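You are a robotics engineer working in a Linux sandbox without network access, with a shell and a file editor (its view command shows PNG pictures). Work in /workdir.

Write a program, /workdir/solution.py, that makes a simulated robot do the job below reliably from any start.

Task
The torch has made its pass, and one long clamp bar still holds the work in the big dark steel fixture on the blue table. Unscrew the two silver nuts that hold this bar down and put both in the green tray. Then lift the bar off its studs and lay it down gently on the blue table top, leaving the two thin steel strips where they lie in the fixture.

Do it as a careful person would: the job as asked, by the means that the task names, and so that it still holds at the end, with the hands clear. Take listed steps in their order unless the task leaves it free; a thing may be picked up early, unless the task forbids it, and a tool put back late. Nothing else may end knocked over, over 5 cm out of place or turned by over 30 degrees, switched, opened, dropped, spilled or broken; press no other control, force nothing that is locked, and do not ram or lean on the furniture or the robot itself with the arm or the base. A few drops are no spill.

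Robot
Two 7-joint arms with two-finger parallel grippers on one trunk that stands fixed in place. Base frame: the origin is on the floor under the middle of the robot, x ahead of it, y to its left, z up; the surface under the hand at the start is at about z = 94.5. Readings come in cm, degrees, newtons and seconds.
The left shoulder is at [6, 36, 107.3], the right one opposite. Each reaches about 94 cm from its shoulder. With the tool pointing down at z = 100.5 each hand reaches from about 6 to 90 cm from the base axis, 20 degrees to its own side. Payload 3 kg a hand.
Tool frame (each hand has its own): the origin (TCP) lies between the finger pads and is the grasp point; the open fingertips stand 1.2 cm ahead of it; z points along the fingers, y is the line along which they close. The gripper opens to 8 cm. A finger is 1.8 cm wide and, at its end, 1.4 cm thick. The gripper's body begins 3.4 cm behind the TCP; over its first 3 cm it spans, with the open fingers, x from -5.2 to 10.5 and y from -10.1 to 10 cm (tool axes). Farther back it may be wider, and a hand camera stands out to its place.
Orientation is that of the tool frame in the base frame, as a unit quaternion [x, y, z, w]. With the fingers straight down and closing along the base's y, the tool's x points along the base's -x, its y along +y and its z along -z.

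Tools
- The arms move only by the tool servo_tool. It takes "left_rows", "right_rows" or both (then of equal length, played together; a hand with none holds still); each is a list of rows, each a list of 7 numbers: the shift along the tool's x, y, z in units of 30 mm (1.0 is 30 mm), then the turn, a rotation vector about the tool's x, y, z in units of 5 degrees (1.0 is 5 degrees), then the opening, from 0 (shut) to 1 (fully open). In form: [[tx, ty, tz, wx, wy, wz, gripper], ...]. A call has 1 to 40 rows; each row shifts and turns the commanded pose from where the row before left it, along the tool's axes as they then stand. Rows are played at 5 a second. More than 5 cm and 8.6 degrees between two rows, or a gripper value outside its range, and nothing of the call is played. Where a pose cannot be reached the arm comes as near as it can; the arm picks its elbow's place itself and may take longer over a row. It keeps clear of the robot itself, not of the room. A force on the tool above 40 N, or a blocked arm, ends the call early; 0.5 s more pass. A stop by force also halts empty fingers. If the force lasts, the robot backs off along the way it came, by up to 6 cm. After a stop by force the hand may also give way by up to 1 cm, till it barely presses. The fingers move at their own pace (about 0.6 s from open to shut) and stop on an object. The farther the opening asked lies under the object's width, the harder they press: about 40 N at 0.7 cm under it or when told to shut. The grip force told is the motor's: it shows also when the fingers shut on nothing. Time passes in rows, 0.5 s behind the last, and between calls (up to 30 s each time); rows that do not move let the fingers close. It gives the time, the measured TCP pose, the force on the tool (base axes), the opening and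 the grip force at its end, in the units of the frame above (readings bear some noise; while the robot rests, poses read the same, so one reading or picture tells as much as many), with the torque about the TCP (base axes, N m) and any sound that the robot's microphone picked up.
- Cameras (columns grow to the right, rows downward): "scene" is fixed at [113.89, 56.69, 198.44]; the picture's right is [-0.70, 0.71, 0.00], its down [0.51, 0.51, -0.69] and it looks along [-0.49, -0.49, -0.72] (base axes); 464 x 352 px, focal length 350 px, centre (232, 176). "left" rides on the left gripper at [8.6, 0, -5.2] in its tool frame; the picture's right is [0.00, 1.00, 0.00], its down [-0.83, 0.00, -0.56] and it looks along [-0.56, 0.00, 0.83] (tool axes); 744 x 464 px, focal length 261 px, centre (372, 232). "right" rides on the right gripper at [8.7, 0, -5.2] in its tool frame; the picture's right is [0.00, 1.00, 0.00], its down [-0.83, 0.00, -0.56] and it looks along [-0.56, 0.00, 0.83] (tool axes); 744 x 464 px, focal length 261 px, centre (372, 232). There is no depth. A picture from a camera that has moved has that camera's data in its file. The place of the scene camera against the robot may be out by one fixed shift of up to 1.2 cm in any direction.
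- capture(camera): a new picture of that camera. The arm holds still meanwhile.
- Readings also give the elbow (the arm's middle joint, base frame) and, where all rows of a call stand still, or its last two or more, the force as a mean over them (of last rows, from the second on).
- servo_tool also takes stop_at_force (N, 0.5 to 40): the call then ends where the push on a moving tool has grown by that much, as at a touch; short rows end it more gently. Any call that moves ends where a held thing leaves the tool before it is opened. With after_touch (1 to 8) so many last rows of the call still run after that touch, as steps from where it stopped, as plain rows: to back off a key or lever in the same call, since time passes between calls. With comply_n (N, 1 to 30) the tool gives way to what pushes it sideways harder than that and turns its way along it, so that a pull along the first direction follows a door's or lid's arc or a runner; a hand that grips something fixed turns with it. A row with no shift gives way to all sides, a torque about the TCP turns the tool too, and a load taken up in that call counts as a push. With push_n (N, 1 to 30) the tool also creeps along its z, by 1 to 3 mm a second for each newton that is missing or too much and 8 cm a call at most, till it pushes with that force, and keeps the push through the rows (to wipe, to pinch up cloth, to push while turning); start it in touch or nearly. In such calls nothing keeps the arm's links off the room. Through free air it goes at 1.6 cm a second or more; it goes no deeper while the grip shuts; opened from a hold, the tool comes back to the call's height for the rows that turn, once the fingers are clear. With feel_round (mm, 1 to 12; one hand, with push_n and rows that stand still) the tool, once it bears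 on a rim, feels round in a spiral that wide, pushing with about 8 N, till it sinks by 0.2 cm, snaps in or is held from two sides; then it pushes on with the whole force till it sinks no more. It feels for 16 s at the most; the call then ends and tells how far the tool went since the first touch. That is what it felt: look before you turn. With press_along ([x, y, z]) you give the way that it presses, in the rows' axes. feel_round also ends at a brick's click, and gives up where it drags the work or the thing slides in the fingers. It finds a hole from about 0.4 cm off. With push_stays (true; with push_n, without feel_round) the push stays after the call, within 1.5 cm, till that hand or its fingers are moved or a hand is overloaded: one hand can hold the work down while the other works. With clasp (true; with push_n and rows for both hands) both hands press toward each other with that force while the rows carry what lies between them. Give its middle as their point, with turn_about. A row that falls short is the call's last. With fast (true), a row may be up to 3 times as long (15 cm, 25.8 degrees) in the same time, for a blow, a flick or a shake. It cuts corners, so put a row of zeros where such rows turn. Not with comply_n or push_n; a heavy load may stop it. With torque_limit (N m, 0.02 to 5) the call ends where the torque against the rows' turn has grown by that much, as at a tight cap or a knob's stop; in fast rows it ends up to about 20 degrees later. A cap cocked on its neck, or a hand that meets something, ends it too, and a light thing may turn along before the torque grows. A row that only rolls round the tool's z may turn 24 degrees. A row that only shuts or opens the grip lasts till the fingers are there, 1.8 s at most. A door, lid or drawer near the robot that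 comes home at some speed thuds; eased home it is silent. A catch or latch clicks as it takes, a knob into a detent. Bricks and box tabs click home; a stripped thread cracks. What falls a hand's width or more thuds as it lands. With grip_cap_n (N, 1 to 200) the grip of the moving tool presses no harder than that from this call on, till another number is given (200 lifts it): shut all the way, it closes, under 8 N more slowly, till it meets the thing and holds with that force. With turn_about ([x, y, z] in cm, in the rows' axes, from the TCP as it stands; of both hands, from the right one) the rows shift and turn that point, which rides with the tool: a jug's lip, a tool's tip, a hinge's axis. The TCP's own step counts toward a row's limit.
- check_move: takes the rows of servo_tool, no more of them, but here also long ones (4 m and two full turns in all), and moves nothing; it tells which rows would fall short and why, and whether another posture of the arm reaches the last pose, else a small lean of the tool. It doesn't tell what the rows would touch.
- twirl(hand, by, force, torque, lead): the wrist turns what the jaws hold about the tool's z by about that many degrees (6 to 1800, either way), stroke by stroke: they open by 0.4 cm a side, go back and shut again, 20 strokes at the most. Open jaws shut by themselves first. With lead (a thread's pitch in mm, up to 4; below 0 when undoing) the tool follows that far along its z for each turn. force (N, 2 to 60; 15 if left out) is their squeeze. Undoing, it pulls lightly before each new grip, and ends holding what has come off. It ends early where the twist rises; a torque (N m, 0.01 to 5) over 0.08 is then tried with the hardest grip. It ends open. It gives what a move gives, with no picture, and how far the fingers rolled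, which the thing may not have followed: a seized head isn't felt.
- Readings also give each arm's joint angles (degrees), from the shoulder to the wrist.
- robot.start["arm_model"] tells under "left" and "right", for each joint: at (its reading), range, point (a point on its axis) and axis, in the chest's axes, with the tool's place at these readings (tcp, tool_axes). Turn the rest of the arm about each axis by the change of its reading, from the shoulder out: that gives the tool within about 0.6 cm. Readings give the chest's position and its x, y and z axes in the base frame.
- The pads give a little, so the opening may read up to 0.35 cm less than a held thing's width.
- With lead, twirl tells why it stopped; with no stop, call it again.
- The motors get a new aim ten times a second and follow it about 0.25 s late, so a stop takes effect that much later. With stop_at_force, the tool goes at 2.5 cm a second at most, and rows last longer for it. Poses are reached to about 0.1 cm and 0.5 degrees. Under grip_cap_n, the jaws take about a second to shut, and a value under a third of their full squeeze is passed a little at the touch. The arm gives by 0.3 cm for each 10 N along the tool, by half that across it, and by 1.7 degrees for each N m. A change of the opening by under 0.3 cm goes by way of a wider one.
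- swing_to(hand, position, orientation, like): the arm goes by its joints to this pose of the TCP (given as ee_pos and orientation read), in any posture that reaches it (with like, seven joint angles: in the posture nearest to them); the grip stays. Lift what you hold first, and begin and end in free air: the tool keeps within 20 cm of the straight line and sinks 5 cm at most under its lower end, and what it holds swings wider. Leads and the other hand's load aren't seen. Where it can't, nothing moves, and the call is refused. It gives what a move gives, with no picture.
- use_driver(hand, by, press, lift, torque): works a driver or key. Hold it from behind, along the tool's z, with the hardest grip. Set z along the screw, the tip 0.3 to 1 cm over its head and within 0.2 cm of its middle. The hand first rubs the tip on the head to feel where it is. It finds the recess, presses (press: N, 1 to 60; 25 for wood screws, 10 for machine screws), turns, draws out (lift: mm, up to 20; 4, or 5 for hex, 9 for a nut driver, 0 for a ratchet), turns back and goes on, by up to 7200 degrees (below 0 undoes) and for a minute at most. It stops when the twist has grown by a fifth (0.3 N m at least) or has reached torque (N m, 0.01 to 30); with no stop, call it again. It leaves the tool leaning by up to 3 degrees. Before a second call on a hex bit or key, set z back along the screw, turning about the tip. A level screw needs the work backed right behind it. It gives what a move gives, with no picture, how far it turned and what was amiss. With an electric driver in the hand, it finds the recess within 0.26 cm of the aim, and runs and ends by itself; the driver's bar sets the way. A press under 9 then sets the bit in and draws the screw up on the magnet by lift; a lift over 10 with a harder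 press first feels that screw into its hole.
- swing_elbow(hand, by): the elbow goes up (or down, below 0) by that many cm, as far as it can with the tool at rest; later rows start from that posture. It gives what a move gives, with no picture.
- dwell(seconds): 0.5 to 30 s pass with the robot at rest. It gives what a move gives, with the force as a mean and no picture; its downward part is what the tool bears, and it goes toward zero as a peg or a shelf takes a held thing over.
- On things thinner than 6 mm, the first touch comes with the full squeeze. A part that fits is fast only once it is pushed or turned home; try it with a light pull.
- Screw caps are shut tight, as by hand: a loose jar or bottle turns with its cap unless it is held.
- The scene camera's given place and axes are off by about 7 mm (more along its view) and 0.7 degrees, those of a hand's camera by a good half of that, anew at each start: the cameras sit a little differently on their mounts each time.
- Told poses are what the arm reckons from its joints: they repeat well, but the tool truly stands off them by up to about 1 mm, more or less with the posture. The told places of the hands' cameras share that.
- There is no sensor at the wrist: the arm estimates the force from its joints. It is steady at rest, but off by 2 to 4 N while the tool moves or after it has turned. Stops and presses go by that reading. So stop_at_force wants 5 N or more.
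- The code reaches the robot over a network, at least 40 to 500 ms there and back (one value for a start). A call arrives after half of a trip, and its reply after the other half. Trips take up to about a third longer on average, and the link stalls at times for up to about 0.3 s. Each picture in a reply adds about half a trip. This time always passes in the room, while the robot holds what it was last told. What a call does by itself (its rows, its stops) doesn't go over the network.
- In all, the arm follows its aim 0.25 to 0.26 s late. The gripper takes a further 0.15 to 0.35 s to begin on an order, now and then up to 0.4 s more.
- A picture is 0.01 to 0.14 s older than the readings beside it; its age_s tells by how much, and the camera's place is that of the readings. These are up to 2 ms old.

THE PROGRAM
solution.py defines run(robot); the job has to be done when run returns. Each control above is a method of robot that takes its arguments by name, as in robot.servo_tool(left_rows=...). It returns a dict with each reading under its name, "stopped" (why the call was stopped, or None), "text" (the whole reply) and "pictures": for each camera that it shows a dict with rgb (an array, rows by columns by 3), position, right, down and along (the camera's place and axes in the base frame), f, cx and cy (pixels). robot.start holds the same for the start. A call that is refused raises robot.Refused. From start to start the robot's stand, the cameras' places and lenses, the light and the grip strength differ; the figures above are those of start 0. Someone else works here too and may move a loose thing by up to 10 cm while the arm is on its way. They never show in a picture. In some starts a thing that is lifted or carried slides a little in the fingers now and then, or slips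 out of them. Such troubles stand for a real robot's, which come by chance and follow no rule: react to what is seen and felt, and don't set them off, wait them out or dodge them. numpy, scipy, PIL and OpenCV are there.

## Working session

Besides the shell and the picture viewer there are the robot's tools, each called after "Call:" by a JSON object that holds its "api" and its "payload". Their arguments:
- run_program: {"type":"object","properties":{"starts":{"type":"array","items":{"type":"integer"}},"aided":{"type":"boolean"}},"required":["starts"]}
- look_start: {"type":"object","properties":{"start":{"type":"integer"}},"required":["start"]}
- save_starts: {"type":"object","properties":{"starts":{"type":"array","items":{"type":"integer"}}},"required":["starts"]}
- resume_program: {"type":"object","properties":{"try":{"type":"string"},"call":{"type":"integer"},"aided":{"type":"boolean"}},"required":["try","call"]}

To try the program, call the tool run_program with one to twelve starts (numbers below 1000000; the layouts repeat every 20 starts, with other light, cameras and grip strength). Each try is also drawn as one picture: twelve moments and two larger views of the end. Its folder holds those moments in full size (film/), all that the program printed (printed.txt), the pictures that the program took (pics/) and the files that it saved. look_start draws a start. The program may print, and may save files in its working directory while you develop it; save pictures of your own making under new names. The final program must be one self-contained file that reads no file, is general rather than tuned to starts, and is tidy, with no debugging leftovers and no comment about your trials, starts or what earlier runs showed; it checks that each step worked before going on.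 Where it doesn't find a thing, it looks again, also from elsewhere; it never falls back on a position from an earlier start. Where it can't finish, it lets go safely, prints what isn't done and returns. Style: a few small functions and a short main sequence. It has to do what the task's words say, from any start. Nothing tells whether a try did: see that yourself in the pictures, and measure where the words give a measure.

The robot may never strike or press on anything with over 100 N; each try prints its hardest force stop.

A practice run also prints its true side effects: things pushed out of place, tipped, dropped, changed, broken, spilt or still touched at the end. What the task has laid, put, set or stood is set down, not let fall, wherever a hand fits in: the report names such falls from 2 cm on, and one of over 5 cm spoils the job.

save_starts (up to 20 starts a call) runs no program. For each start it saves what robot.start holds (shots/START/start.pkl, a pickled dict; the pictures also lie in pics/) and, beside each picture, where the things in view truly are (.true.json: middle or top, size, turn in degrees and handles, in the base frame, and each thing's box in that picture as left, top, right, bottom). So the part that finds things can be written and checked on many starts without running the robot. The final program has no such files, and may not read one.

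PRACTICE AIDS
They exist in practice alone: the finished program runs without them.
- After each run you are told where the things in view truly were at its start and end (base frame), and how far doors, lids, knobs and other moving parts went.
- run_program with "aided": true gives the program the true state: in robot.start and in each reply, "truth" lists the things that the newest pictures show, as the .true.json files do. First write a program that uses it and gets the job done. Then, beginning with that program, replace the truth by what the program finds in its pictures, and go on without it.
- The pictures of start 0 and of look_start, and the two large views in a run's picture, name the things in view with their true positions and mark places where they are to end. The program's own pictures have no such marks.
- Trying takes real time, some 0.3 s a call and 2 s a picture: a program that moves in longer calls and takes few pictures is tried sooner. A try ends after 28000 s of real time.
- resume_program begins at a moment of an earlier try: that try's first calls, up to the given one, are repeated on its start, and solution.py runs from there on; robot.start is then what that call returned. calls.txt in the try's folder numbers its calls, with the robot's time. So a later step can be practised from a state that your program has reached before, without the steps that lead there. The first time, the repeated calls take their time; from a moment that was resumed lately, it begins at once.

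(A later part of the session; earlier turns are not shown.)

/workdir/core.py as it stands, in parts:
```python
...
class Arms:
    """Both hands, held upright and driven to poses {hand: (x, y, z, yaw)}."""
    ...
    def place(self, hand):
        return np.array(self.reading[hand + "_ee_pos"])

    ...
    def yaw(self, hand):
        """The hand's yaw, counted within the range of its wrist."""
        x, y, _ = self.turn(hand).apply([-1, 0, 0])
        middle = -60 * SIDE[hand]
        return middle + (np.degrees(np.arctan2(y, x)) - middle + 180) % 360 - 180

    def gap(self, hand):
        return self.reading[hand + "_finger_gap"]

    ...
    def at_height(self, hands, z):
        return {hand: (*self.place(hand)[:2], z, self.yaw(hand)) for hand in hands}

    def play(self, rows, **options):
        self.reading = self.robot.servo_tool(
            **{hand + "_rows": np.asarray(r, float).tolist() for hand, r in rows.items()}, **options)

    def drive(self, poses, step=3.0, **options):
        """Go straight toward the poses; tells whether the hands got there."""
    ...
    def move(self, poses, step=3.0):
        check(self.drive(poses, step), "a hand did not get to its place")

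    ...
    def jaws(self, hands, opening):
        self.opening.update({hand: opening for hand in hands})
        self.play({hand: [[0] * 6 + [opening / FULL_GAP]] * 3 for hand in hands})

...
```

```bash
cd /workdir && for d in runs/008_start2[123] runs/005_start[1236]; do echo == $d; grep -E "come off|too hard" $d/log.txt | cut -c1-110; grep " T stopped" $d/log.txt | cut -c1-84; done; grep twirl runs/008_start21/log.txt | cut -c1-130
```

```text
== runs/008_start21
34 twirl r t416 [52.63, -18.0, 102.87] -159 F[1.0, 1.7, -3.0] gap 2.33 38  fingers rolled: -180.0 | strokes: 2
64 twirl l t858 [52.59, 19.58, 102.82] 115 F[2.6, 1.7, -6.4] gap 2.33 38  fingers rolled: -180.0 | strokes: 2 
26 servo r t42 [52.65, -18.14, 99.53] -0 F[-0.3, 0.4, 2.4] gap 5.5 0 T stopped in ro
40 servo r t432 [40.88, -47.7, 96.62] -0 F[-0.4, 0.4, 0.5] gap 2.33 38 T stopped in 
55 servo l t457 [52.55, 19.58, 99.52] 0 F[1.4, 0.9, -1.7] gap 5.5 0 T stopped in row
69 servo l t872 [32.88, 0.68, 96.09] -0 F[-0.4, 1.5, 0.6] gap 2.33 38 T stopped in r
84 servo r t901 [32.7, 0.65, 95.73] 45 F[0.8, -0.2, 2.4] gap 5.52 0 T stopped in row
90 servo r t917 [41.17, -39.7, 96.71] 0 F[-1.8, -0.5, 0.8] gap 2.33 38 T stopped in 
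104 servo l t942 [52.61, 13.72, 98.24] -90 F[2.5, -0.5, 0.0] gap 8.01 0 T stopped in
104 servo r t942 [52.6, -12.43, 98.23] 90 F[-0.5, -1.2, 1.5] gap 8.01 0 T stopped in
111 servo l t960 [32.87, 13.62, 95.81] -90 F[-0.4, -3.0, -10.7] gap 7.0 38 T stopped
111 servo r t960 [32.85, -12.3, 95.74] 90 F[-2.1, 0.7, -9.0] gap 7.0 38 T stopped in
== runs/008_start22
37 twirl r t414 [57.62, -13.0, 102.96] -143 F[-6.1, -0.6, -0.5] gap 2.33 41  fingers rolled: -900.0 | strokes:
70 twirl l t844 [57.63, 24.52, 102.89] 82 F[-2.8, 3.6, -1.1] gap 2.33 41  fingers rolled: -540.0 | strokes: 4 
30 servo r t51 [57.46, -12.84, 99.52] 0 F[1.0, -0.7, 0.7] gap 5.5 0 T stopped in row
43 servo r t432 [44.26, -40.79, 96.67] -0 F[-1.2, -2.0, 2.1] gap 2.33 41 T stopped i
62 servo l t462 [57.62, 24.68, 99.54] 0 F[-0.9, 1.7, -0.4] gap 5.5 0 T stopped in ro
75 servo l t856 [37.04, 5.77, 96.16] 0 F[0.0, -1.5, -1.2] gap 2.33 41 T stopped in r
90 servo r t885 [36.68, 6.23, 95.74] 45 F[0.7, -0.5, 0.6] gap 5.52 0 T stopped in ro
96 servo r t900 [44.48, -32.79, 96.6] -0 F[-0.8, 0.8, 0.1] gap 2.33 41 T stopped in 
110 servo l t924 [57.52, 18.82, 98.24] -90 F[0.4, 1.6, -1.2] gap 7.99 0 T stopped in
110 servo r t924 [57.4, -7.03, 98.21] 90 F[2.0, 0.2, 0.9] gap 7.99 0 T stopped in ro
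117 servo l t941 [37.19, 18.8, 95.73] -90 F[-0.7, -6.5, -10.9] gap 6.98 41 T stopped
117 servo r t941 [37.33, -7.15, 95.76] 90 F[1.2, 6.3, -11.9] gap 6.98 41 T stopped i
== runs/008_start23
37 twirl r t401 [57.6, -18.07, 103.12] -158 F[-3.7, 2.2, 0.0] gap 2.32 34  fingers rolled: -900.0 | strokes: 6
70 twirl l t820 [57.59, 19.66, 102.86] 73 F[2.3, 0.0, -0.8] gap 2.32 34  fingers rolled: -360.0 | strokes: 3 |
30 servo r t38 [57.49, -17.92, 99.51] -0 F[-1.0, 1.1, 2.6] gap 5.51 0 T stopped in r
43 servo r t415 [45.35, -47.07, 96.82] 0 F[0.5, -1.8, -0.7] gap 2.32 34 T stopped in
62 servo l t441 [57.52, 19.57, 99.52] 0 F[0.8, 0.5, -0.3] gap 5.51 0 T stopped in ro
75 servo l t832 [37.75, 0.78, 96.14] 0 F[-0.4, -0.7, 1.2] gap 2.32 34 T stopped in r
90 servo r t857 [37.39, 1.03, 95.7] 45 F[-0.8, 1.9, 0.0] gap 5.54 0 T stopped in row
96 servo r t870 [45.08, -38.96, 96.52] -0 F[-1.2, 0.1, 0.9] gap 2.32 33 T stopped in
110 servo l t893 [57.45, 13.89, 98.23] -90 F[0.3, 0.2, 0.5] gap 8.0 0 T stopped in r
110 servo r t893 [57.56, -12.26, 98.22] 90 F[0.4, -1.2, 0.8] gap 8.0 0 T stopped in 
117 servo l t909 [37.9, 13.83, 95.73] -90 F[-3.1, 1.1, -8.1] gap 6.99 34 T stopped i
117 servo r t909 [37.87, -12.19, 95.72] 90 F[-1.2, -4.2, -9.9] gap 6.99 34 T stopped
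== runs/005_start1
25 twirl r t388 [52.55, -18.01, 103.13] -148 F[3.1, -5.5, -8.3] gap 2.35 24  fingers rolled: -720.0 | strokes:
44 twirl l t788 [52.6, 19.62, 103.02] 82 F[-1.0, -1.1, -4.1] gap 2.35 24  fingers rolled: -180.0 | strokes: 2 
18 servo r t29 [52.6, -18.03, 99.5] 0 F[1.7, -0.9, 1.3] gap 4.99 0 T stopped in row 
31 servo r t402 [40.52, -46.89, 96.86] -0 F[1.4, 0.8, 0.2] gap 2.35 24 T stopped in 
36 servo l t411 [52.59, 19.66, 99.53] -0 F[-0.2, 1.5, -0.2] gap 4.99 0 T stopped in 
49 servo l t799 [32.72, 0.8, 96.29] 0 F[-1.1, -2.5, 0.9] gap 2.35 24 T stopped in ro
60 servo r t815 [32.69, 0.89, 95.74] -0 F[1.1, -0.2, 0.2] gap 5.54 0 T stopped in ro
66 servo r t827 [40.59, -38.72, 96.61] 0 F[0.7, 0.8, 1.1] gap 2.35 24 T stopped in r
77 servo l t844 [52.52, 13.9, 98.22] -90 F[0.0, 0.8, 0.2] gap 7.99 0 T stopped in ro
77 servo r t844 [52.59, -12.24, 98.22] 90 F[-1.5, -0.4, 1.2] gap 8.01 0 T stopped in
86 servo l t859 [32.02, 13.87, 95.73] -90 F[-1.1, -1.2, -9.3] gap 7.0 24 T stopped i
86 servo r t859 [32.05, -12.26, 95.8] 90 F[0.7, 0.2, -10.3] gap 7.0 24 T stopped in 
== runs/005_start2
26 twirl r t402 [57.55, -12.9, 102.94] -148 F[2.4, -3.4, -2.7] gap 2.34 27  fingers rolled: -360.0 | strokes: 
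45 twirl l t806 [57.56, 24.51, 103.03] 81 F[0.3, -1.3, -0.6] gap 2.34 27  fingers rolled: -360.0 | strokes: 3 
18 servo r t32 [57.66, -12.83, 99.47] 0 F[0.6, 0.5, 1.0] gap 5.0 0 T stopped in row 
32 servo r t418 [45.34, -41.7, 96.65] -0 F[0.4, -0.6, 1.6] gap 2.34 27 T stopped in 
37 servo l t427 [57.59, 24.59, 99.48] 0 F[1.0, -0.8, 0.2] gap 4.98 0 T stopped in ro
50 servo l t817 [38.44, 5.85, 96.32] 0 F[0.1, -0.2, -0.9] gap 2.34 27 T stopped in r
61 servo r t835 [38.47, 6.05, 95.75] -0 F[0.0, -2.2, -1.5] gap 5.54 0 T stopped in r
67 servo r t847 [45.62, -33.65, 96.58] 0 F[0.7, -1.5, 2.2] gap 2.34 27 T stopped in 
78 servo l t866 [57.6, 18.86, 98.21] -90 F[-0.4, 0.0, -0.4] gap 8.0 0 T stopped in r
78 servo r t866 [57.72, -7.16, 98.23] 90 F[-0.3, 1.4, 1.3] gap 8.0 0 T stopped in ro
87 servo l t882 [37.85, 18.81, 95.77] -90 F[1.1, -0.5, -9.8] gap 7.0 27 T stopped in
87 servo r t882 [37.86, -7.23, 95.75] 90 F[-0.4, 0.6, -10.7] gap 7.0 27 T stopped in
== runs/005_start3
26 twirl r t407 [57.61, -17.99, 102.98] -158 F[3.5, -2.1, -1.9] gap 2.32 40  fingers rolled: -540.0 | strokes:
45 twirl l t812 [57.6, 19.62, 102.92] 81 F[0.9, 1.1, 0.4] gap 2.32 40  fingers rolled: -720.0 | strokes: 5 | s
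18 servo r t32 [57.68, -18.02, 99.48] -0 F[2.3, 0.1, 1.2] gap 4.99 0 T stopped in ro
32 servo r t421 [45.59, -46.71, 97.03] -0 F[-0.7, 0.4, 1.3] gap 2.3 40 T stopped in 
37 servo l t430 [57.68, 19.62, 99.56] 0 F[-0.9, 1.0, 2.0] gap 4.99 0 T stopped in ro
50 servo l t824 [37.74, 0.69, 96.26] 0 F[1.1, -1.7, 0.0] gap 2.32 40 T stopped in ro
61 servo r t841 [37.84, 0.75, 95.75] 0 F[-0.8, -0.4, 1.3] gap 5.5 0 T stopped in row
74 servo l t861 [57.71, 13.91, 98.24] -90 F[0.1, 0.8, 0.7] gap 8.0 0 T stopped in ro
74 servo r t861 [57.55, -12.14, 98.21] 90 F[-0.1, -0.7, 1.6] gap 8.0 0 T stopped in 
83 servo l t877 [38.04, 13.86, 97.02] -90 F[-2.2, -1.0, -11.4] gap 6.97 39 T stopped
83 servo r t877 [37.94, -12.16, 97.13] 90 F[0.0, 0.5, -10.8] gap 6.99 40 T stopped i
== runs/005_start6
26 twirl r t405 [57.57, -18.05, 103.12] -160 F[2.9, -1.1, -0.5] gap 2.32 44  fingers rolled: -180.0 | strokes:
45 twirl l t815 [57.57, 19.59, 102.88] 80 F[0.6, 1.1, 0.8] gap 2.32 44  fingers rolled: -360.0 | strokes: 3 | 
18 servo r t35 [57.57, -18.06, 99.55] 0 F[-0.6, -0.8, -0.4] gap 5.0 0 T stopped in r
32 servo r t421 [45.69, -47.14, 96.88] -0 F[0.3, -0.3, 1.0] gap 2.32 44 T stopped in
37 servo l t432 [57.59, 19.56, 99.54] 0 F[0.0, 0.7, 0.3] gap 5.0 0 T stopped in row 
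50 servo l t828 [37.66, 0.67, 96.18] 0 F[-2.4, -0.9, -1.6] gap 2.32 44 T stopped in 
61 servo r t849 [37.77, 0.61, 95.76] 0 F[-0.2, 1.4, 1.2] gap 5.52 0 T stopped in row
67 servo r t862 [45.6, -39.15, 96.63] -0 F[0.0, -0.3, 0.9] gap 2.32 44 T stopped in 
78 servo l t883 [57.66, 13.77, 98.24] -90 F[-1.0, 0.4, 1.9] gap 8.0 0 T stopped in r
78 servo r t883 [57.49, -12.34, 98.24] 90 F[-0.2, -0.3, 0.1] gap 8.0 0 T stopped in 
87 servo l t901 [37.37, 13.83, 95.74] -90 F[0.0, 1.8, -11.0] gap 7.0 44 T stopped in
87 servo r t901 [37.25, -12.26, 95.75] 90 F[-0.3, -2.8, -11.7] gap 7.0 44 T stopped 
29 twirl r t107 [52.55, -18.03, 100.48] -159 F[-0.3, -1.5, -1.2] gap 3.63 0  fingers rolled: -741.0 | strokes: 6
30 twirl r t183 [52.64, -18.0, 101.0] -159 F[-1.1, -0.9, -2.3] gap 3.63 0  fingers rolled: -900.0 | strokes: 6
31 twirl r t246 [52.58, -18.03, 101.43] -159 F[-0.7, -0.8, -2.1] gap 3.74 0  fingers rolled: -720.0 | strokes: 5
32 twirl r t322 [52.58, -18.05, 101.87] -159 F[1.0, -1.2, -2.0] gap 3.74 0  fingers rolled: -900.0 | strokes: 6
33 twirl r t398 [52.54, -18.05, 102.34] -159 F[-0.9, -0.8, -2.2] gap 3.63 0  fingers rolled: -900.0 | strokes: 6
34 twirl r t416 [52.63, -18.0, 102.87] -159 F[1.0, 1.7, -3.0] gap 2.33 38  fingers rolled: -180.0 | strokes: 2 | stopped: it has c
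58 twirl l t522 [52.62, 19.61, 100.37] 122 F[3.9, 2.8, -4.3] gap 3.63 0  fingers rolled: -661.0 | strokes: 6
59 twirl l t585 [52.62, 19.57, 100.71] 123 F[4.0, 2.6, -4.2] gap 3.63 0  fingers rolled: -720.0 | strokes: 5
60 twirl l t649 [52.61, 19.59, 101.07] 123 F[3.8, 2.4, -2.9] gap 3.74 0  fingers rolled: -720.0 | strokes: 5
61 twirl l t713 [52.62, 19.59, 101.41] 124 F[3.5, 2.7, -3.4] gap 3.63 0  fingers rolled: -720.0 | strokes: 5
62 twirl l t776 [52.6, 19.59, 101.85] 114 F[2.3, 1.4, -4.6] gap 3.74 0  fingers rolled: -710.0 | strokes: 5
63 twirl l t840 [52.61, 19.62, 102.24] 115 F[3.1, 2.6, -5.8] gap 3.63 0  fingers rolled: -720.0 | strokes: 5
64 twirl l t858 [52.59, 19.58, 102.82] 115 F[2.6, 1.7, -6.4] gap 2.33 38  fingers rolled: -180.0 | strokes: 2 | stopped: it has co
```

```bash
cd /workdir && sed -n '28,36p' runs/008_start20/calls.txt | cut -c1-160; grep -v " cap " runs/008_start20/log.txt | sed -e 's/the force on the tool changed by as much as was asked.*/TOUCH/' -e 's/; the commanded pose.*//' -e 's/stops so far: 1, the hardest at 44 N//' | cut -c1-150 | awk '$1>=124 && $1<=143'
cat > t_torque.py <<'EOF'

def nut_yaw(arms,hand):
    t=[t for t in arms.robot._r.capture(camera='scene')['truth'] if t['name']=='flange nut' and (t['centre'][1]>0)==(hand=='left')]
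    return (t[0]['yaw'],t[0]['centre'][2]) if t else None
def run(robot):
    arms=Arms(robot); h='right'; stud=np.array([57.62,-17.95])
    def seat(z,yaw=0):
        arms.jaws([h],4.5); arms.move({h:(*stud,z,yaw)}); arms.jaws([h],0)
    def tz(): return arms.reading[h+'_torque'][2]
    # holding torque, measured toward the seated side
    for name,z,opt in (('plain',100.0,{}),('deep',99.85,{}),('push15',99.9,{'push_n':15}),('push28',99.9,{'push_n':28})):
        seat(z); t0=tz(); out=[]
        if opt: arms.play({h:[[0]*7]*8},**opt)
        for k in range(7):
            arms.play({h:[[0,0,0,0,0,0.8,0]]},**opt); out.append((round(tz()-t0,2),arms.gap(h)))
        print(name,round(arms.place(h)[2],2),out)
        arms.jaws([h],4.5); arms.move({h:(*stud,100.3,arms.yaw(h))})
    for speed in (1.6,4.8):
        for lim in (0.6,0.75,0.9,1.1):
            seat(100.0)
            arms.play({h:[[0,0,0,0,0,speed,0]]*int(np.ceil(9/speed))},torque_limit=lim)
            print(speed,lim,(arms.reading['stopped'] or '')[:70],round(arms.yaw(h)))
            if not arms.reading['stopped']: break
    print(nut_yaw(arms,h))
    seat(100.0)
    arms.play({h:[[0,0,0,0,0,-4.8,0]]*4}); print('fast',arms.yaw(h),arms.gap(h),tz(),nut_yaw(arms,h))
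    h='left'; stud=np.array([57.62,19.6]); arms.opening[h]=4.5
    arms.move({h:(*stud,110,0)}); arms.move({h:(*stud,102,0)}); seat(100.0); print(nut_yaw(arms,h))
    for k in range(8):
        arms.play({h:[[0,0,0,0,0,-0.8,0]]}); print(round(arms.yaw(h)),tz(),arms.gap(h),end='; ')
    print(nut_yaw(arms,h))
EOF
cp solution.py sol_v1_shim.py; cat core.py t_torque.py shim.py > solution.py
```

```text
28 34.7 s servo_tool
29 35.9 s servo_tool
30 39.0 s servo_tool
31 39.8 s servo_tool
32 41.4 s servo_tool
33 90.0 s twirl
34 126.9 s twirl
35 182.8 s twirl
36 248.3 s twirl
124 servo l t1718 [61.89, 19.87, 110.46] 0 F[-6.8, -0.5, 1.9] gap 5.54 0  
126 servo l t1719 [64.35, 19.84, 110.5] 0 F[-6.4, -0.8, 2.0] gap 5.54 0  
128 servo l t1720 [57.63, 19.73, 110.39] -0 F[-4.6, -0.2, 1.4] gap 5.54 0  
129 servo l t1722 [57.72, 19.69, 102.0] -0 F[-5.2, -1.4, 2.2] gap 5.54 0  
130 servo l t1725 [57.68, 19.64, 99.54] -0 F[-0.9, 2.5, 0.7] gap 5.51 0 T  | stopped in row 13 (left hand): TOUCH
131 servo l t1726 [57.61, 19.8, 100.03] 0 F[-0.6, 0.9, -2.2] gap 5.54 0  
132 servo l t1728 [57.63, 19.6, 100.04] 0 F[-0.7, -1.6, -1.0] gap 1.58 21  
133 servo l t1729 [57.61, 19.73, 100.01] 0 F[0.3, 0.7, -1.6] gap 5.51 0  
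134 servo l t1730 [57.71, 19.74, 102.36] -0 F[-1.3, 0.4, -1.2] gap 5.51 0  
135 servo l t1732 [57.66, 19.6, 102.38] 0 F[-2.4, -2.5, -0.7] gap 2.34 21  
136 twirl l t1783 [57.6, 19.61, 103.07] 77 F[5.9, 2.4, -3.0] gap 2.34 21   | fingers rolled: -350.0 | strokes: 7 | stopped: it has come off its thread
137 servo l t1784 [57.59, 19.61, 103.06] 77 F[5.2, 3.0, -2.7] gap 2.34 21  
138 servo l t1785 [51.65, 19.62, 103.1] 77 F[6.6, 1.4, -2.2] gap 2.34 21  
139 servo l t1786 [51.65, 19.63, 101.15] 77 F[6.0, 1.5, 1.1] gap 2.34 22  
140 servo l t1789 [37.47, 0.88, 101.07] 0 F[-0.1, 1.0, -0.8] gap 2.34 21  
141 servo l t1794 [37.49, 0.84, 96.28] 0 F[-1.5, -0.6, 1.4] gap 2.34 21 T  | stopped in row 22 (left hand): TOUCH
142 servo l t1795 [37.49, 0.84, 96.28] 0 F[-1.4, -0.8, 1.7] gap 2.34 21  
143 servo l t1797 [37.48, 0.88, 96.28] -0 F[-0.4, 0.7, 1.0] gap 4.36 0  
```

Call:
{"api": "resume_program", "payload": {"try": "runs/008_start20", "call": 31, "aided": true}}

```text
start 20: the program crashed; ended at 109 s after 56 calls; force stops 0; side effects: nut is still touched; picture: runs/009_start20/film.png
truly, at the start (base frame, cm): steel clamping fixture middle [62.6, 0.8, 97.6], turned -90.0 degrees; clamp bar middle [57.6, 0.8, 97.8], turned -90.0 degrees; blue table top [63.0, 0.0, 94.5], turned -90.0 degrees; steel coupon middle [58.8, 0.8, 97.1], turned -90.0 degrees; steel coupon middle [66.4, 0.8, 97.1], turned -90.0 degrees; flange nut middle [57.6, 19.6, 99.0], turned -90.0 degrees; flange nut middle [57.6, -18.0, 99.0], turned -90.0 degrees; green finished work tray middle [45.5, -43.0, 96.5], turned -90.0 degrees; cover glass drawer middle [64.0, 51.4, 104.7], slid to -0.0 (shut 0.0, open 8.2); red weld button middle [80.9, 47.5, 108.8], slid to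 -0.0 (shut 0.0, open 0.5); jig bolt middle [91.2, 4.9, 97.4], turned -90.0 degrees; laser welding torch middle [87.9, 53.3, 105.8], turned -99.0 degrees
truly, at the end (base frame, cm): steel clamping fixture middle [62.6, 0.8, 97.6], turned -90.0 degrees; clamp bar middle [57.5, 0.8, 97.8], turned -90.0 degrees; blue table top [63.0, 0.0, 94.5], turned -90.0 degrees; steel coupon middle [58.8, 0.8, 97.1], turned -90.0 degrees; steel coupon middle [66.4, 0.8, 97.1], turned -90.0 degrees; flange nut middle [57.6, -18.0, 99.1], turned -90.0 degrees; green finished work tray middle [45.5, -43.0, 96.5], turned -90.0 degrees; jig bolt middle [91.2, -3.3, 97.4], turned -90.0 degrees; flange nut middle [57.6, 19.6, 99.0], turned -90.0 degrees; square steel workpiece middle [93.1, 0.8, 95.8], turned -90.0 degrees; jig bolt middle [91.2, 4.9, 97.4], turned -90.0 degrees; curved steel piece middle [93.8, 0.8, 97.4], turned -90.0 degrees; jig bolt middle [96.8, -1.8, 97.4], turned -90.0 degrees; cover glass drawer middle [64.0, 51.4, 104.7], slid to -0.0 (shut 0.0, open 8.2); jig bolt middle [96.8, 3.4, 97.4], turned -90.0 degrees
truly, parts that move: cover glass drawer slides from 0 (shut) to 82 (open) mm: -0 at the start, -0 to -0 on the way, -0 at the end; red weld button slides from 0 (shut) to 5 (open) mm: -0 at the start, -0 to -0 on the way, -0 at the end
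plain 100.01 [(0.35, 2.41), (0.32, 2.48), (0.27, 2.56), (0.27, 2.59), (0.26, 2.66), (0.27, 2.66), (0.22, 2.7)]
deep 99.81 [(0.43, 2.41), (0.35, 2.48), (0.34, 2.56), (0.29, 2.63), (0.34, 2.66), (0.19, 2.7), (0.33, 2.7)]
push15 99.86 [(0.25, 2.41), (0.17, 2.48), (0.16, 2.56), (0.09, 2.59), (0.01, 2.66), (-0.1, 2.66), (0.07, 2.7)]
push28 99.77 [(0.27, 2.41), (0.49, 2.52), (0.56, 2.56), (0.5, 2.63), (0.53, 2.66), (0.33, 2.7), (0.15, 2.74)]
1.6 0.6  -47
Traceback (most recent call last):
  File "solution.py", line 573, in run
    _run(_Spy(robot))
    ~~~~^^^^^^^^^^^^^
  File "solution.py", line 535, in run
    seat(100.0)
    ~~~~^^^^^^^
  File "solution.py", line 523, in seat
    arms.jaws([h],4.5); arms.move({h:(*stud,z,yaw)}); arms.jaws([h],0)
                        ~~~~~~~~~^^^^^^^^^^^^^^^^^^^
  File "solution.py", line 110, in move
    check(self.drive(poses, step), "a hand did not get to its place")
    ~~~~~^^^^^^^^^^^^^^^^^^^^^^^^^^^^^^^^^^^^^^^^^^^^^^^^^^^^^^^^^^^^
  File "solution.py", line 37, in check
    raise Failed(problem)
<run_path>.Failed: a hand did not get to its place
```

```bash
cd /workdir && tail -7 runs/009_start20/log.txt | cut -c1-330; sed -n '22,24p;33,35p' runs/009_start20/log.txt | cut -c1-260
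```

```text
50 servo r t96 [57.66, -18.01, 99.53] -28 F[3.9, -4.3, 12.6] gap 4.54 0  
51 servo r t98 [57.62, -18.0, 99.53] -28 F[2.7, -3.7, 11.3] gap 4.54 0  
52 servo r t99 [57.43, -17.73, 99.55] 0 F[0.9, 0.1, 2.1] gap 4.5 0  
53 servo r t101 [57.44, -17.94, 99.55] 0 F[-1.0, -4.6, 3.0] gap 2.88 21  
54 servo r t104 [56.69, -16.83, 99.57] -47 F[-21.8, 16.1, 6.7] gap 2.77 21  
55 servo r t107 [56.02, -16.06, 99.6] -47 F[-0.7, -0.2, -1.4] gap 4.54 0  
56 servo r t109 [58.97, -19.21, 99.93] -1 F[1.4, 12.5, -3.7] gap 4.79 6  
22 servo r t63 [57.68, -18.0, 99.81] -28 F[0.9, -3.0, -1.0] gap 2.7 21  
23 servo r t64 [57.66, -17.9, 99.8] -28 F[0.5, 0.3, 0.2] gap 4.5 0  
24 servo r t65 [57.58, -17.98, 100.32] -28 F[1.2, 1.6, -0.7] gap 4.5 0  
33 servo r t76 [57.85, -18.04, 99.86] -19 F[-0.9, -0.3, 15.5] gap 2.66 20  
34 servo r t77 [57.81, -18.05, 99.86] -23 F[0.3, -0.8, 15.4] gap 2.66 21  
35 servo r t78 [57.83, -18.06, 99.86] -27 F[-0.9, -1.7, 15.0] gap 2.7 21  
```

```bash
cd /workdir && cat > t_torque.py <<'EOF'

def nut_yaw(arms,hand):
    t=[t for t in arms.robot._r.capture(camera=hand)['truth'] if t['name']=='flange nut' and (t['centre'][1]>0)==(hand=='left')]
    return (t[0]['yaw'],t[0]['centre'][2]) if t else None
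def run(robot):
    arms=Arms(robot); h='right'; stud=np.array([57.62,-17.95])
    def seat(z,yaw=0):
        arms.jaws([h],4.5); arms.drive({h:(*stud,z,yaw)}); arms.drive({h:(*stud,z,yaw)}); arms.jaws([h],0)
    def tz(): return arms.reading[h+'_torque'][2]
    for speed in (0.6,1.6,4.8):
        for lim in (0.45,0.6,0.75,0.9,1.1):
            seat(99.9)
            arms.play({h:[[0,0,0,0,0,speed,0]]*int(np.ceil(9/speed))},torque_limit=lim)
            print(speed,lim,(arms.reading['stopped'] or '')[:70],round(arms.yaw(h)))
            if not arms.reading['stopped']: break
    print(nut_yaw(arms,h))
    for k in range(3):
        seat(99.9,0)
        arms.play({h:[[0,0,0,0,0,-4.5,0]]*4}); print('fast',round(arms.yaw(h)),arms.gap(h),tz(),nut_yaw(arms,h))
    h='left'; stud=np.array([57.62,19.6]); arms.opening[h]=4.5
    arms.move({h:(*stud,110,0)}); arms.move({h:(*stud,102,0)}); seat(99.9); print(nut_yaw(arms,h))
    for k in range(8):
        arms.play({h:[[0,0,0,0,0,-0.8,0]]}); print(round(arms.yaw(h)),tz(),arms.gap(h),end='; ')
    print(nut_yaw(arms,h))
    seat(99.9)
    r=arms.reading=arms.robot.twirl(hand=h,by=-180,force=60,torque=2,lead=-2); print(r['text'][-200:],nut_yaw(arms,h))
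EOF
cat core.py t_torque.py shim.py > solution.py
```

```text
(no output)
```

Call:
{"api": "resume_program", "payload": {"try": "runs/008_start20", "call": 31, "aided": true}}

```text
start 20: the program ran to its end; ended at 144 s after 66 calls; force stops 0; side effects: nut is still touched; picture: runs/010_start20/film.png
truly, at the start (base frame, cm): steel clamping fixture middle [62.6, 0.8, 97.6], turned -90.0 degrees; clamp bar middle [57.6, 0.8, 97.8], turned -90.0 degrees; blue table top [63.0, 0.0, 94.5], turned -90.0 degrees; steel coupon middle [58.8, 0.8, 97.1], turned -90.0 degrees; steel coupon middle [66.4, 0.8, 97.1], turned -90.0 degrees; flange nut middle [57.6, 19.6, 99.0], turned -90.0 degrees; flange nut middle [57.6, -18.0, 99.0], turned -90.0 degrees; green finished work tray middle [45.5, -43.0, 96.5], turned -90.0 degrees; cover glass drawer middle [64.0, 51.4, 104.7], slid to -0.0 (shut 0.0, open 8.2); red weld button middle [80.9, 47.5, 108.8], slid to -0.0 (shut 0.0, open 0.5); jig bolt middle [91.2, 4.9, 97.4], turned -90.0 degrees; laser welding torch middle [87.9, 53.3, 105.8], turned -99.0 degrees
truly, at the end (base frame, cm): steel clamping fixture middle [62.6, 0.8, 97.6], turned -90.0 degrees; clamp bar middle [57.6, 0.8, 97.8], turned -90.0 degrees; blue table top [63.0, 0.0, 94.5], turned -90.0 degrees; steel coupon middle [58.8, 0.8, 97.1], turned -90.0 degrees; steel coupon middle [66.4, 0.8, 97.1], turned -90.0 degrees; flange nut middle [57.6, -18.0, 99.1], turned -61.0 degrees; flange nut middle [57.6, 19.6, 99.1], turned -89.0 degrees; green finished work tray middle [45.5, -43.0, 96.5], turned -90.0 degrees; cover glass drawer middle [64.0, 51.4, 104.7], slid to -0.0 (shut 0.0, open 8.2); jig bolt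 middle [91.2, -3.3, 97.4], turned -90.0 degrees; jig bolt middle [91.2, 4.9, 97.4], turned -90.0 degrees; red weld button middle [80.9, 47.5, 108.8], slid to -0.0 (shut 0.0, open 0.5); square steel workpiece middle [93.1, 0.8, 95.8], turned -90.0 degrees; laser welding torch middle [87.9, 53.3, 105.8], turned -99.0 degrees; curved steel piece middle [93.8, 0.8, 97.4], turned -90.0 degrees; jig bolt middle [96.8, -1.8, 97.4], turned -90.0 degrees
truly, parts that move: cover glass drawer slides from 0 (shut) to 82 (open) mm: -0 at the start, -0 to -0 on the way, -0 at the end; red weld button slides from 0 (shut) to 5 (open) mm: -0 at the start, -0 to -0 on the way, -0 at the end
0.6 0.45 stopped in row 3 (right hand): the torque grew by the amount asked; th -4
0.6 0.6  -45
1.6 0.45 stopped in row 3 (right hand): the torque grew by the amount asked; th -6
1.6 0.6  -48
4.8 0.45  -48
(-90.0, 99.0)
fast 90 2.7 0.19 (-88.0, 99.1)
fast 90 2.7 0.02 (-86.0, 99.1)
fast 90 2.38 0.12 (-61.0, 99.1)
(-90.0, 99.0)
4 -0.51 2.41; 8 -0.63 2.48; 12 -0.35 2.56; 16 -0.47 2.59; 20 -0.37 2.66; 24 -0.39 2.66; 28 -0.29 2.7; 32 -0.3 2.7; (-90.0, 99.0)
4.4, 124.0, -8.3, 51.8, -64.5]
right_elbow: [17.3, -35.52, 138.0]
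chest position: [-0.0, -0.0, 107.31]
chest axes: [[1.0, 0.0, 0.0], [0.0, 1.0, 0.0], [0.0, 0.0, 1.0]]
fingers rolled: -180.0
strokes: 2 (-89.0, 99.1)
```

```bash
cd /workdir && cat > t_torque.py <<'EOF'

def nut_yaw(arms,hand):
    t=[t for t in arms.robot._r.capture(camera=hand)['truth'] if t['name']=='flange nut' and (t['centre'][1]>0)==(hand=='left')]
    return (t[0]['yaw'],t[0]['centre'][2]) if t else None
def run(robot):
    arms=Arms(robot); h='right'; stud=np.array([57.62,-17.95])
    def seat(z,yaw=0):
        arms.jaws([h],4.5)
        arms.drive({h:(*arms.place(h)[:2],z+0.6,arms.yaw(h))})
        arms.drive({h:(*stud,z+0.3,yaw)}); arms.drive({h:(*stud,z,yaw)}); arms.jaws([h],0)
    def tz(): return arms.reading[h+'_torque'][2]
    def st(): return (round(arms.yaw(h)),round(arms.place(h)[2],2),arms.reading[h+'_contact_force'][2],tz(),arms.gap(h))
    for lim in (0.6,0.7,0.8,0.9,1.0):
        seat(99.87)
        arms.play({h:[[0,0,0.3/3,0,0,0,0]]*3}); a=st()
        arms.play({h:[[0,0,0,0,0,1,0]]*12},torque_limit=lim)
        print(lim,a,(arms.reading['stopped'] or '')[:70],st())
        s=arms.reading['stopped']
        arms.play({h:[[0,0,-0.3/3,0,0,0,0]]*(3 if arms.reading[h+'_contact_force'][2]>10 else 1)})
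        if not s: break
    print(nut_yaw(arms,h))
    for h,stud in (('right',stud),('left',np.array([57.62,19.6]))):
        if h=='left':
            arms.opening[h]=4.5; arms.move({h:(*stud,110,0)}); arms.move({h:(*stud,102,0)})
        seat(99.87)
        arms.play({h:[[0,0,0.3/3,0,0,0,0]]*3}); print(h,st())
        for k in range(6):
            arms.play({h:[[0,0,0,0,0,-1,0]]*(2 if k<3 else 4)}); print(' ',st(),nut_yaw(arms,h))
        arms.play({h:[[0,0,-0.3/3,0,0,0,0]]*3}); print(' ',st())
    r=arms.reading=arms.robot.twirl(hand=h,by=-360,force=40,lead=-2); print(r['text'][-40:],st(),nut_yaw(arms,h))
EOF
cat core.py t_torque.py shim.py > solution.py
```

```text
(no output)
```

Call:
{"api": "resume_program", "payload": {"try": "runs/008_start20", "call": 31, "aided": true}}

```text
start 20: the program ran to its end; ended at 137 s after 51 calls; force stops 0; side effects: nut is still touched; picture: runs/011_start20/film.png
truly, at the start (base frame, cm): steel clamping fixture middle [62.6, 0.8, 97.6], turned -90.0 degrees; clamp bar middle [57.6, 0.8, 97.8], turned -90.0 degrees; blue table top [63.0, 0.0, 94.5], turned -90.0 degrees; steel coupon middle [58.8, 0.8, 97.1], turned -90.0 degrees; steel coupon middle [66.4, 0.8, 97.1], turned -90.0 degrees; flange nut middle [57.6, 19.6, 99.0], turned -90.0 degrees; flange nut middle [57.6, -18.0, 99.0], turned -90.0 degrees; green finished work tray middle [45.5, -43.0, 96.5], turned -90.0 degrees; cover glass drawer middle [64.0, 51.4, 104.7], slid to -0.0 (shut 0.0, open 8.2); red weld button middle [80.9, 47.5, 108.8], slid to -0.0 (shut 0.0, open 0.5); jig bolt middle [91.2, 4.9, 97.4], turned -90.0 degrees; laser welding torch middle [87.9, 53.3, 105.8], turned -99.0 degrees
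truly, at the end (base frame, cm): steel clamping fixture middle [62.6, 0.8, 97.6], turned -90.0 degrees; clamp bar middle [57.6, 0.8, 97.8], turned -90.0 degrees; blue table top [63.0, 0.0, 94.5], turned -90.0 degrees; steel coupon middle [58.8, 0.8, 97.1], turned -90.0 degrees; steel coupon middle [66.4, 0.8, 97.1], turned -90.0 degrees; flange nut middle [57.6, 19.6, 99.3], turned -60.0 degrees; flange nut middle [57.6, -18.0, 99.1], turned 0.0 degrees; green finished work tray middle [45.5, -43.0, 96.5], turned -90.0 degrees; cover glass drawer middle [64.0, 51.4, 104.7], slid to -0.0 (shut 0.0, open 8.2); jig bolt middle [91.2, -3.3, 97.4], turned -90.0 degrees; jig bolt middle [91.2, 4.9, 97.4], turned -90.0 degrees; red weld button middle [80.9, 47.5, 108.8], slid to -0.0 (shut 0.0, open 0.5); square steel workpiece middle [93.1, 0.8, 95.8], turned -90.0 degrees; laser welding torch middle [87.9, 53.3, 105.8], turned -99.0 degrees; curved steel piece middle [93.8, 0.8, 97.4], turned -90.0 degrees; jig bolt middle [96.8, -1.8, 97.4], turned -90.0 degrees
truly, parts that move: cover glass drawer slides from 0 (shut) to 82 (open) mm: -0 at the start, -0 to -0 on the way, -0 at the end; red weld button slides from 0 (shut) to 5 (open) mm: -0 at the start, -0 to -0 on the way, -0 at the end
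0.6 (0, np.float64(99.86), 21.0, -0.07, 2.38)  (-60, np.float64(99.84), 19.1, 0.07, 2.38)
(-90.0, 99.0)
right (0, np.float64(99.84), 19.3, 0.06, 2.34)
  (9, np.float64(99.84), 18.8, -0.52, 2.38) (-83.0, 99.1)
  (20, np.float64(99.84), 16.9, -0.22, 2.38) (-73.0, 99.1)
  (30, np.float64(99.85), 21.4, -0.02, 2.38) (-62.0, 99.1)
  (50, np.float64(99.86), 20.0, -0.02, 2.38) (-42.0, 99.1)
  (70, np.float64(99.87), 20.3, 0.09, 2.38) (-22.0, 99.1)
  (90, np.float64(99.88), 19.6, 0.07, 2.38) (-2.0, 99.1)
  (90, np.float64(99.89), -2.7, 0.02, 2.38)
left (0, np.float64(99.83), 20.8, 0.11, 2.38)
  (10, np.float64(99.84), 21.5, -0.39, 2.48) (-88.0, 99.0)
  (20, np.float64(99.84), 19.6, -0.3, 2.63) (-88.0, 99.0)
  (30, np.float64(99.84), 19.7, -0.26, 2.7) (-88.0, 99.0)
  (50, np.float64(99.83), 19.6, 0.12, 2.56) (-89.0, 99.0)
  (69, np.float64(99.85), 20.0, -0.51, 2.38) (-82.0, 99.1)
  (90, np.float64(99.84), 19.1, -0.17, 2.38) (-61.0, 99.1)
  (90, np.float64(99.85), 0.5, -0.13, 2.34)
 1.0]]
fingers rolled: -360.0
strokes: 4 (-90, np.float64(100.01), -0.2, -0.09, 3.74) (-60.0, 99.3)
```

```bash
cd /workdir && cat > t_torque.py <<'EOF'

def nut_yaw(arms,hand):
    t=[t for t in arms.robot._r.capture(camera=hand)['truth'] if t['name']=='flange nut' and (t['centre'][1]>0)==(hand=='left')]
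    return t[0]['yaw'] if t else None
def run(robot):
    arms=Arms(robot)
    def seat(z,yaw=0):
        arms.jaws([h],4.5)
        arms.drive({h:(*arms.place(h)[:2],z+0.4,arms.yaw(h))})
        arms.drive({h:(*stud,z+0.3,yaw)}); arms.drive({h:(*stud,z,yaw)}); arms.jaws([h],0)
    def st(): return (round(arms.yaw(h)),float(round(arms.place(h)[2],2)),arms.reading[h+'_contact_force'][2],arms.reading[h+'_grip_force'],arms.gap(h))
    for h,stud,plan in (('right',np.array([57.62,-17.95]),[(1.25,1)]*3),('left',np.array([57.62,19.6]),[(0,1),(0,0.4),(1.25,0.4),(1.25,0.4)])):
        if h=='left':
            arms.opening[h]=4.5; arms.move({h:(*stud,110,-60)}); arms.move({h:(*stud,102,-60)})
        arms.play({h:[[0]*6+[4.5/8]]},grip_cap_n=18)
        for push,speed in plan:
            seat(99.87,0 if h=='right' else -60)
            arms.play({h:[[0,0,push/9,0,0,0,0]]*3}); print(h,push,speed,st())
            for k in range(2):
                arms.play({h:[[0,0,0,0,0,-speed,0]]*round(12/speed)}); y=nut_yaw(arms,h); print(' ',st(),y)
            arms.play({h:[[0,0,-push/9,0,0,0,0]]*3})
            if y>-70: break
        arms.jaws([h],4.5); arms.drive(arms.at_height([h],112))
EOF
cat core.py t_torque.py shim.py > solution.py
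```

```text
(no output)
```

Call:
{"api": "resume_program", "payload": {"try": "runs/008_start20", "call": 31, "aided": true}}

```text
start 20: the program ran to its end; ended at 136 s after 52 calls; force stops 0; side effects: none; picture: runs/012_start20/film.png
truly, at the start (base frame, cm): steel clamping fixture middle [62.6, 0.8, 97.6], turned -90.0 degrees; clamp bar middle [57.6, 0.8, 97.8], turned -90.0 degrees; blue table top [63.0, 0.0, 94.5], turned -90.0 degrees; steel coupon middle [58.8, 0.8, 97.1], turned -90.0 degrees; steel coupon middle [66.4, 0.8, 97.1], turned -90.0 degrees; flange nut middle [57.6, 19.6, 99.0], turned -90.0 degrees; flange nut middle [57.6, -18.0, 99.0], turned -90.0 degrees; green finished work tray middle [45.5, -43.0, 96.5], turned -90.0 degrees; cover glass drawer middle [64.0, 51.4, 104.7], slid to -0.0 (shut 0.0, open 8.2); red weld button middle [80.9, 47.5, 108.8], slid to -0.0 (shut 0.0, open 0.5); jig bolt middle [91.2, 4.9, 97.4], turned -90.0 degrees; laser welding torch middle [87.9, 53.3, 105.8], turned -99.0 degrees
truly, at the end (base frame, cm): steel clamping fixture middle [62.6, 0.8, 97.6], turned -90.0 degrees; clamp bar middle [57.6, 0.8, 97.8], turned -90.0 degrees; blue table top [63.0, 0.0, 94.5], turned -90.0 degrees; steel coupon middle [58.8, 0.8, 97.1], turned -90.0 degrees; steel coupon middle [66.4, 0.8, 97.1], turned -90.0 degrees; flange nut middle [57.6, -18.0, 99.1], turned 31.0 degrees; flange nut middle [57.6, 19.6, 99.1], turned 31.0 degrees; green finished work tray middle [45.5, -43.0, 96.5], turned -90.0 degrees; cover glass drawer middle [64.0, 51.4, 104.7], slid to -0.0 (shut 0.0, open 8.2); red weld button middle [80.9, 47.5, 108.8], slid to -0.0 (shut 0.0, open 0.5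); jig bolt middle [91.2, -3.3, 97.4], turned -90.0 degrees; jig bolt middle [91.2, 4.9, 97.4], turned -90.0 degrees; laser welding torch middle [87.9, 53.3, 105.8], turned -99.0 degrees; square steel workpiece middle [93.1, 0.8, 95.8], turned -90.0 degrees; curved steel piece middle [93.8, 0.8, 97.4], turned -90.0 degrees; jig bolt middle [96.8, -1.8, 97.4], turned -90.0 degrees
truly, parts that move: cover glass drawer slides from 0 (shut) to 82 (open) mm: -0 at the start, -0 to -0 on the way, -0 at the end; red weld button slides from 0 (shut) to 5 (open) mm: -0 at the start, -0 to -0 on the way, -0 at the end
right 1.25 1 (0, 99.76, 27.1, 16.5, 2.38)
  (60, 99.8, 28.5, 19.8, 2.48) -37.0
  (120, 99.81, 31.6, 19.6, 2.48) 23.0
left 0 1 (-60, 99.84, 1.5, 16.1, 2.38)
  (0, 99.84, 0.1, 16.9, 2.38) -90.0
  (60, 99.83, 0.9, 16.7, 2.38) -90.0
left 0 0.4 (-60, 99.86, 1.0, 15.9, 2.38)
  (0, 99.85, 1.4, 16.9, 2.38) -90.0
  (60, 99.85, 1.0, 16.8, 2.38) -90.0
left 1.25 0.4 (-60, 99.77, 25.9, 16.9, 2.38)
  (0, 99.74, 24.9, 19.1, 2.48) -36.0
  (60, 99.82, 24.3, 18.7, 2.48) 24.0
```

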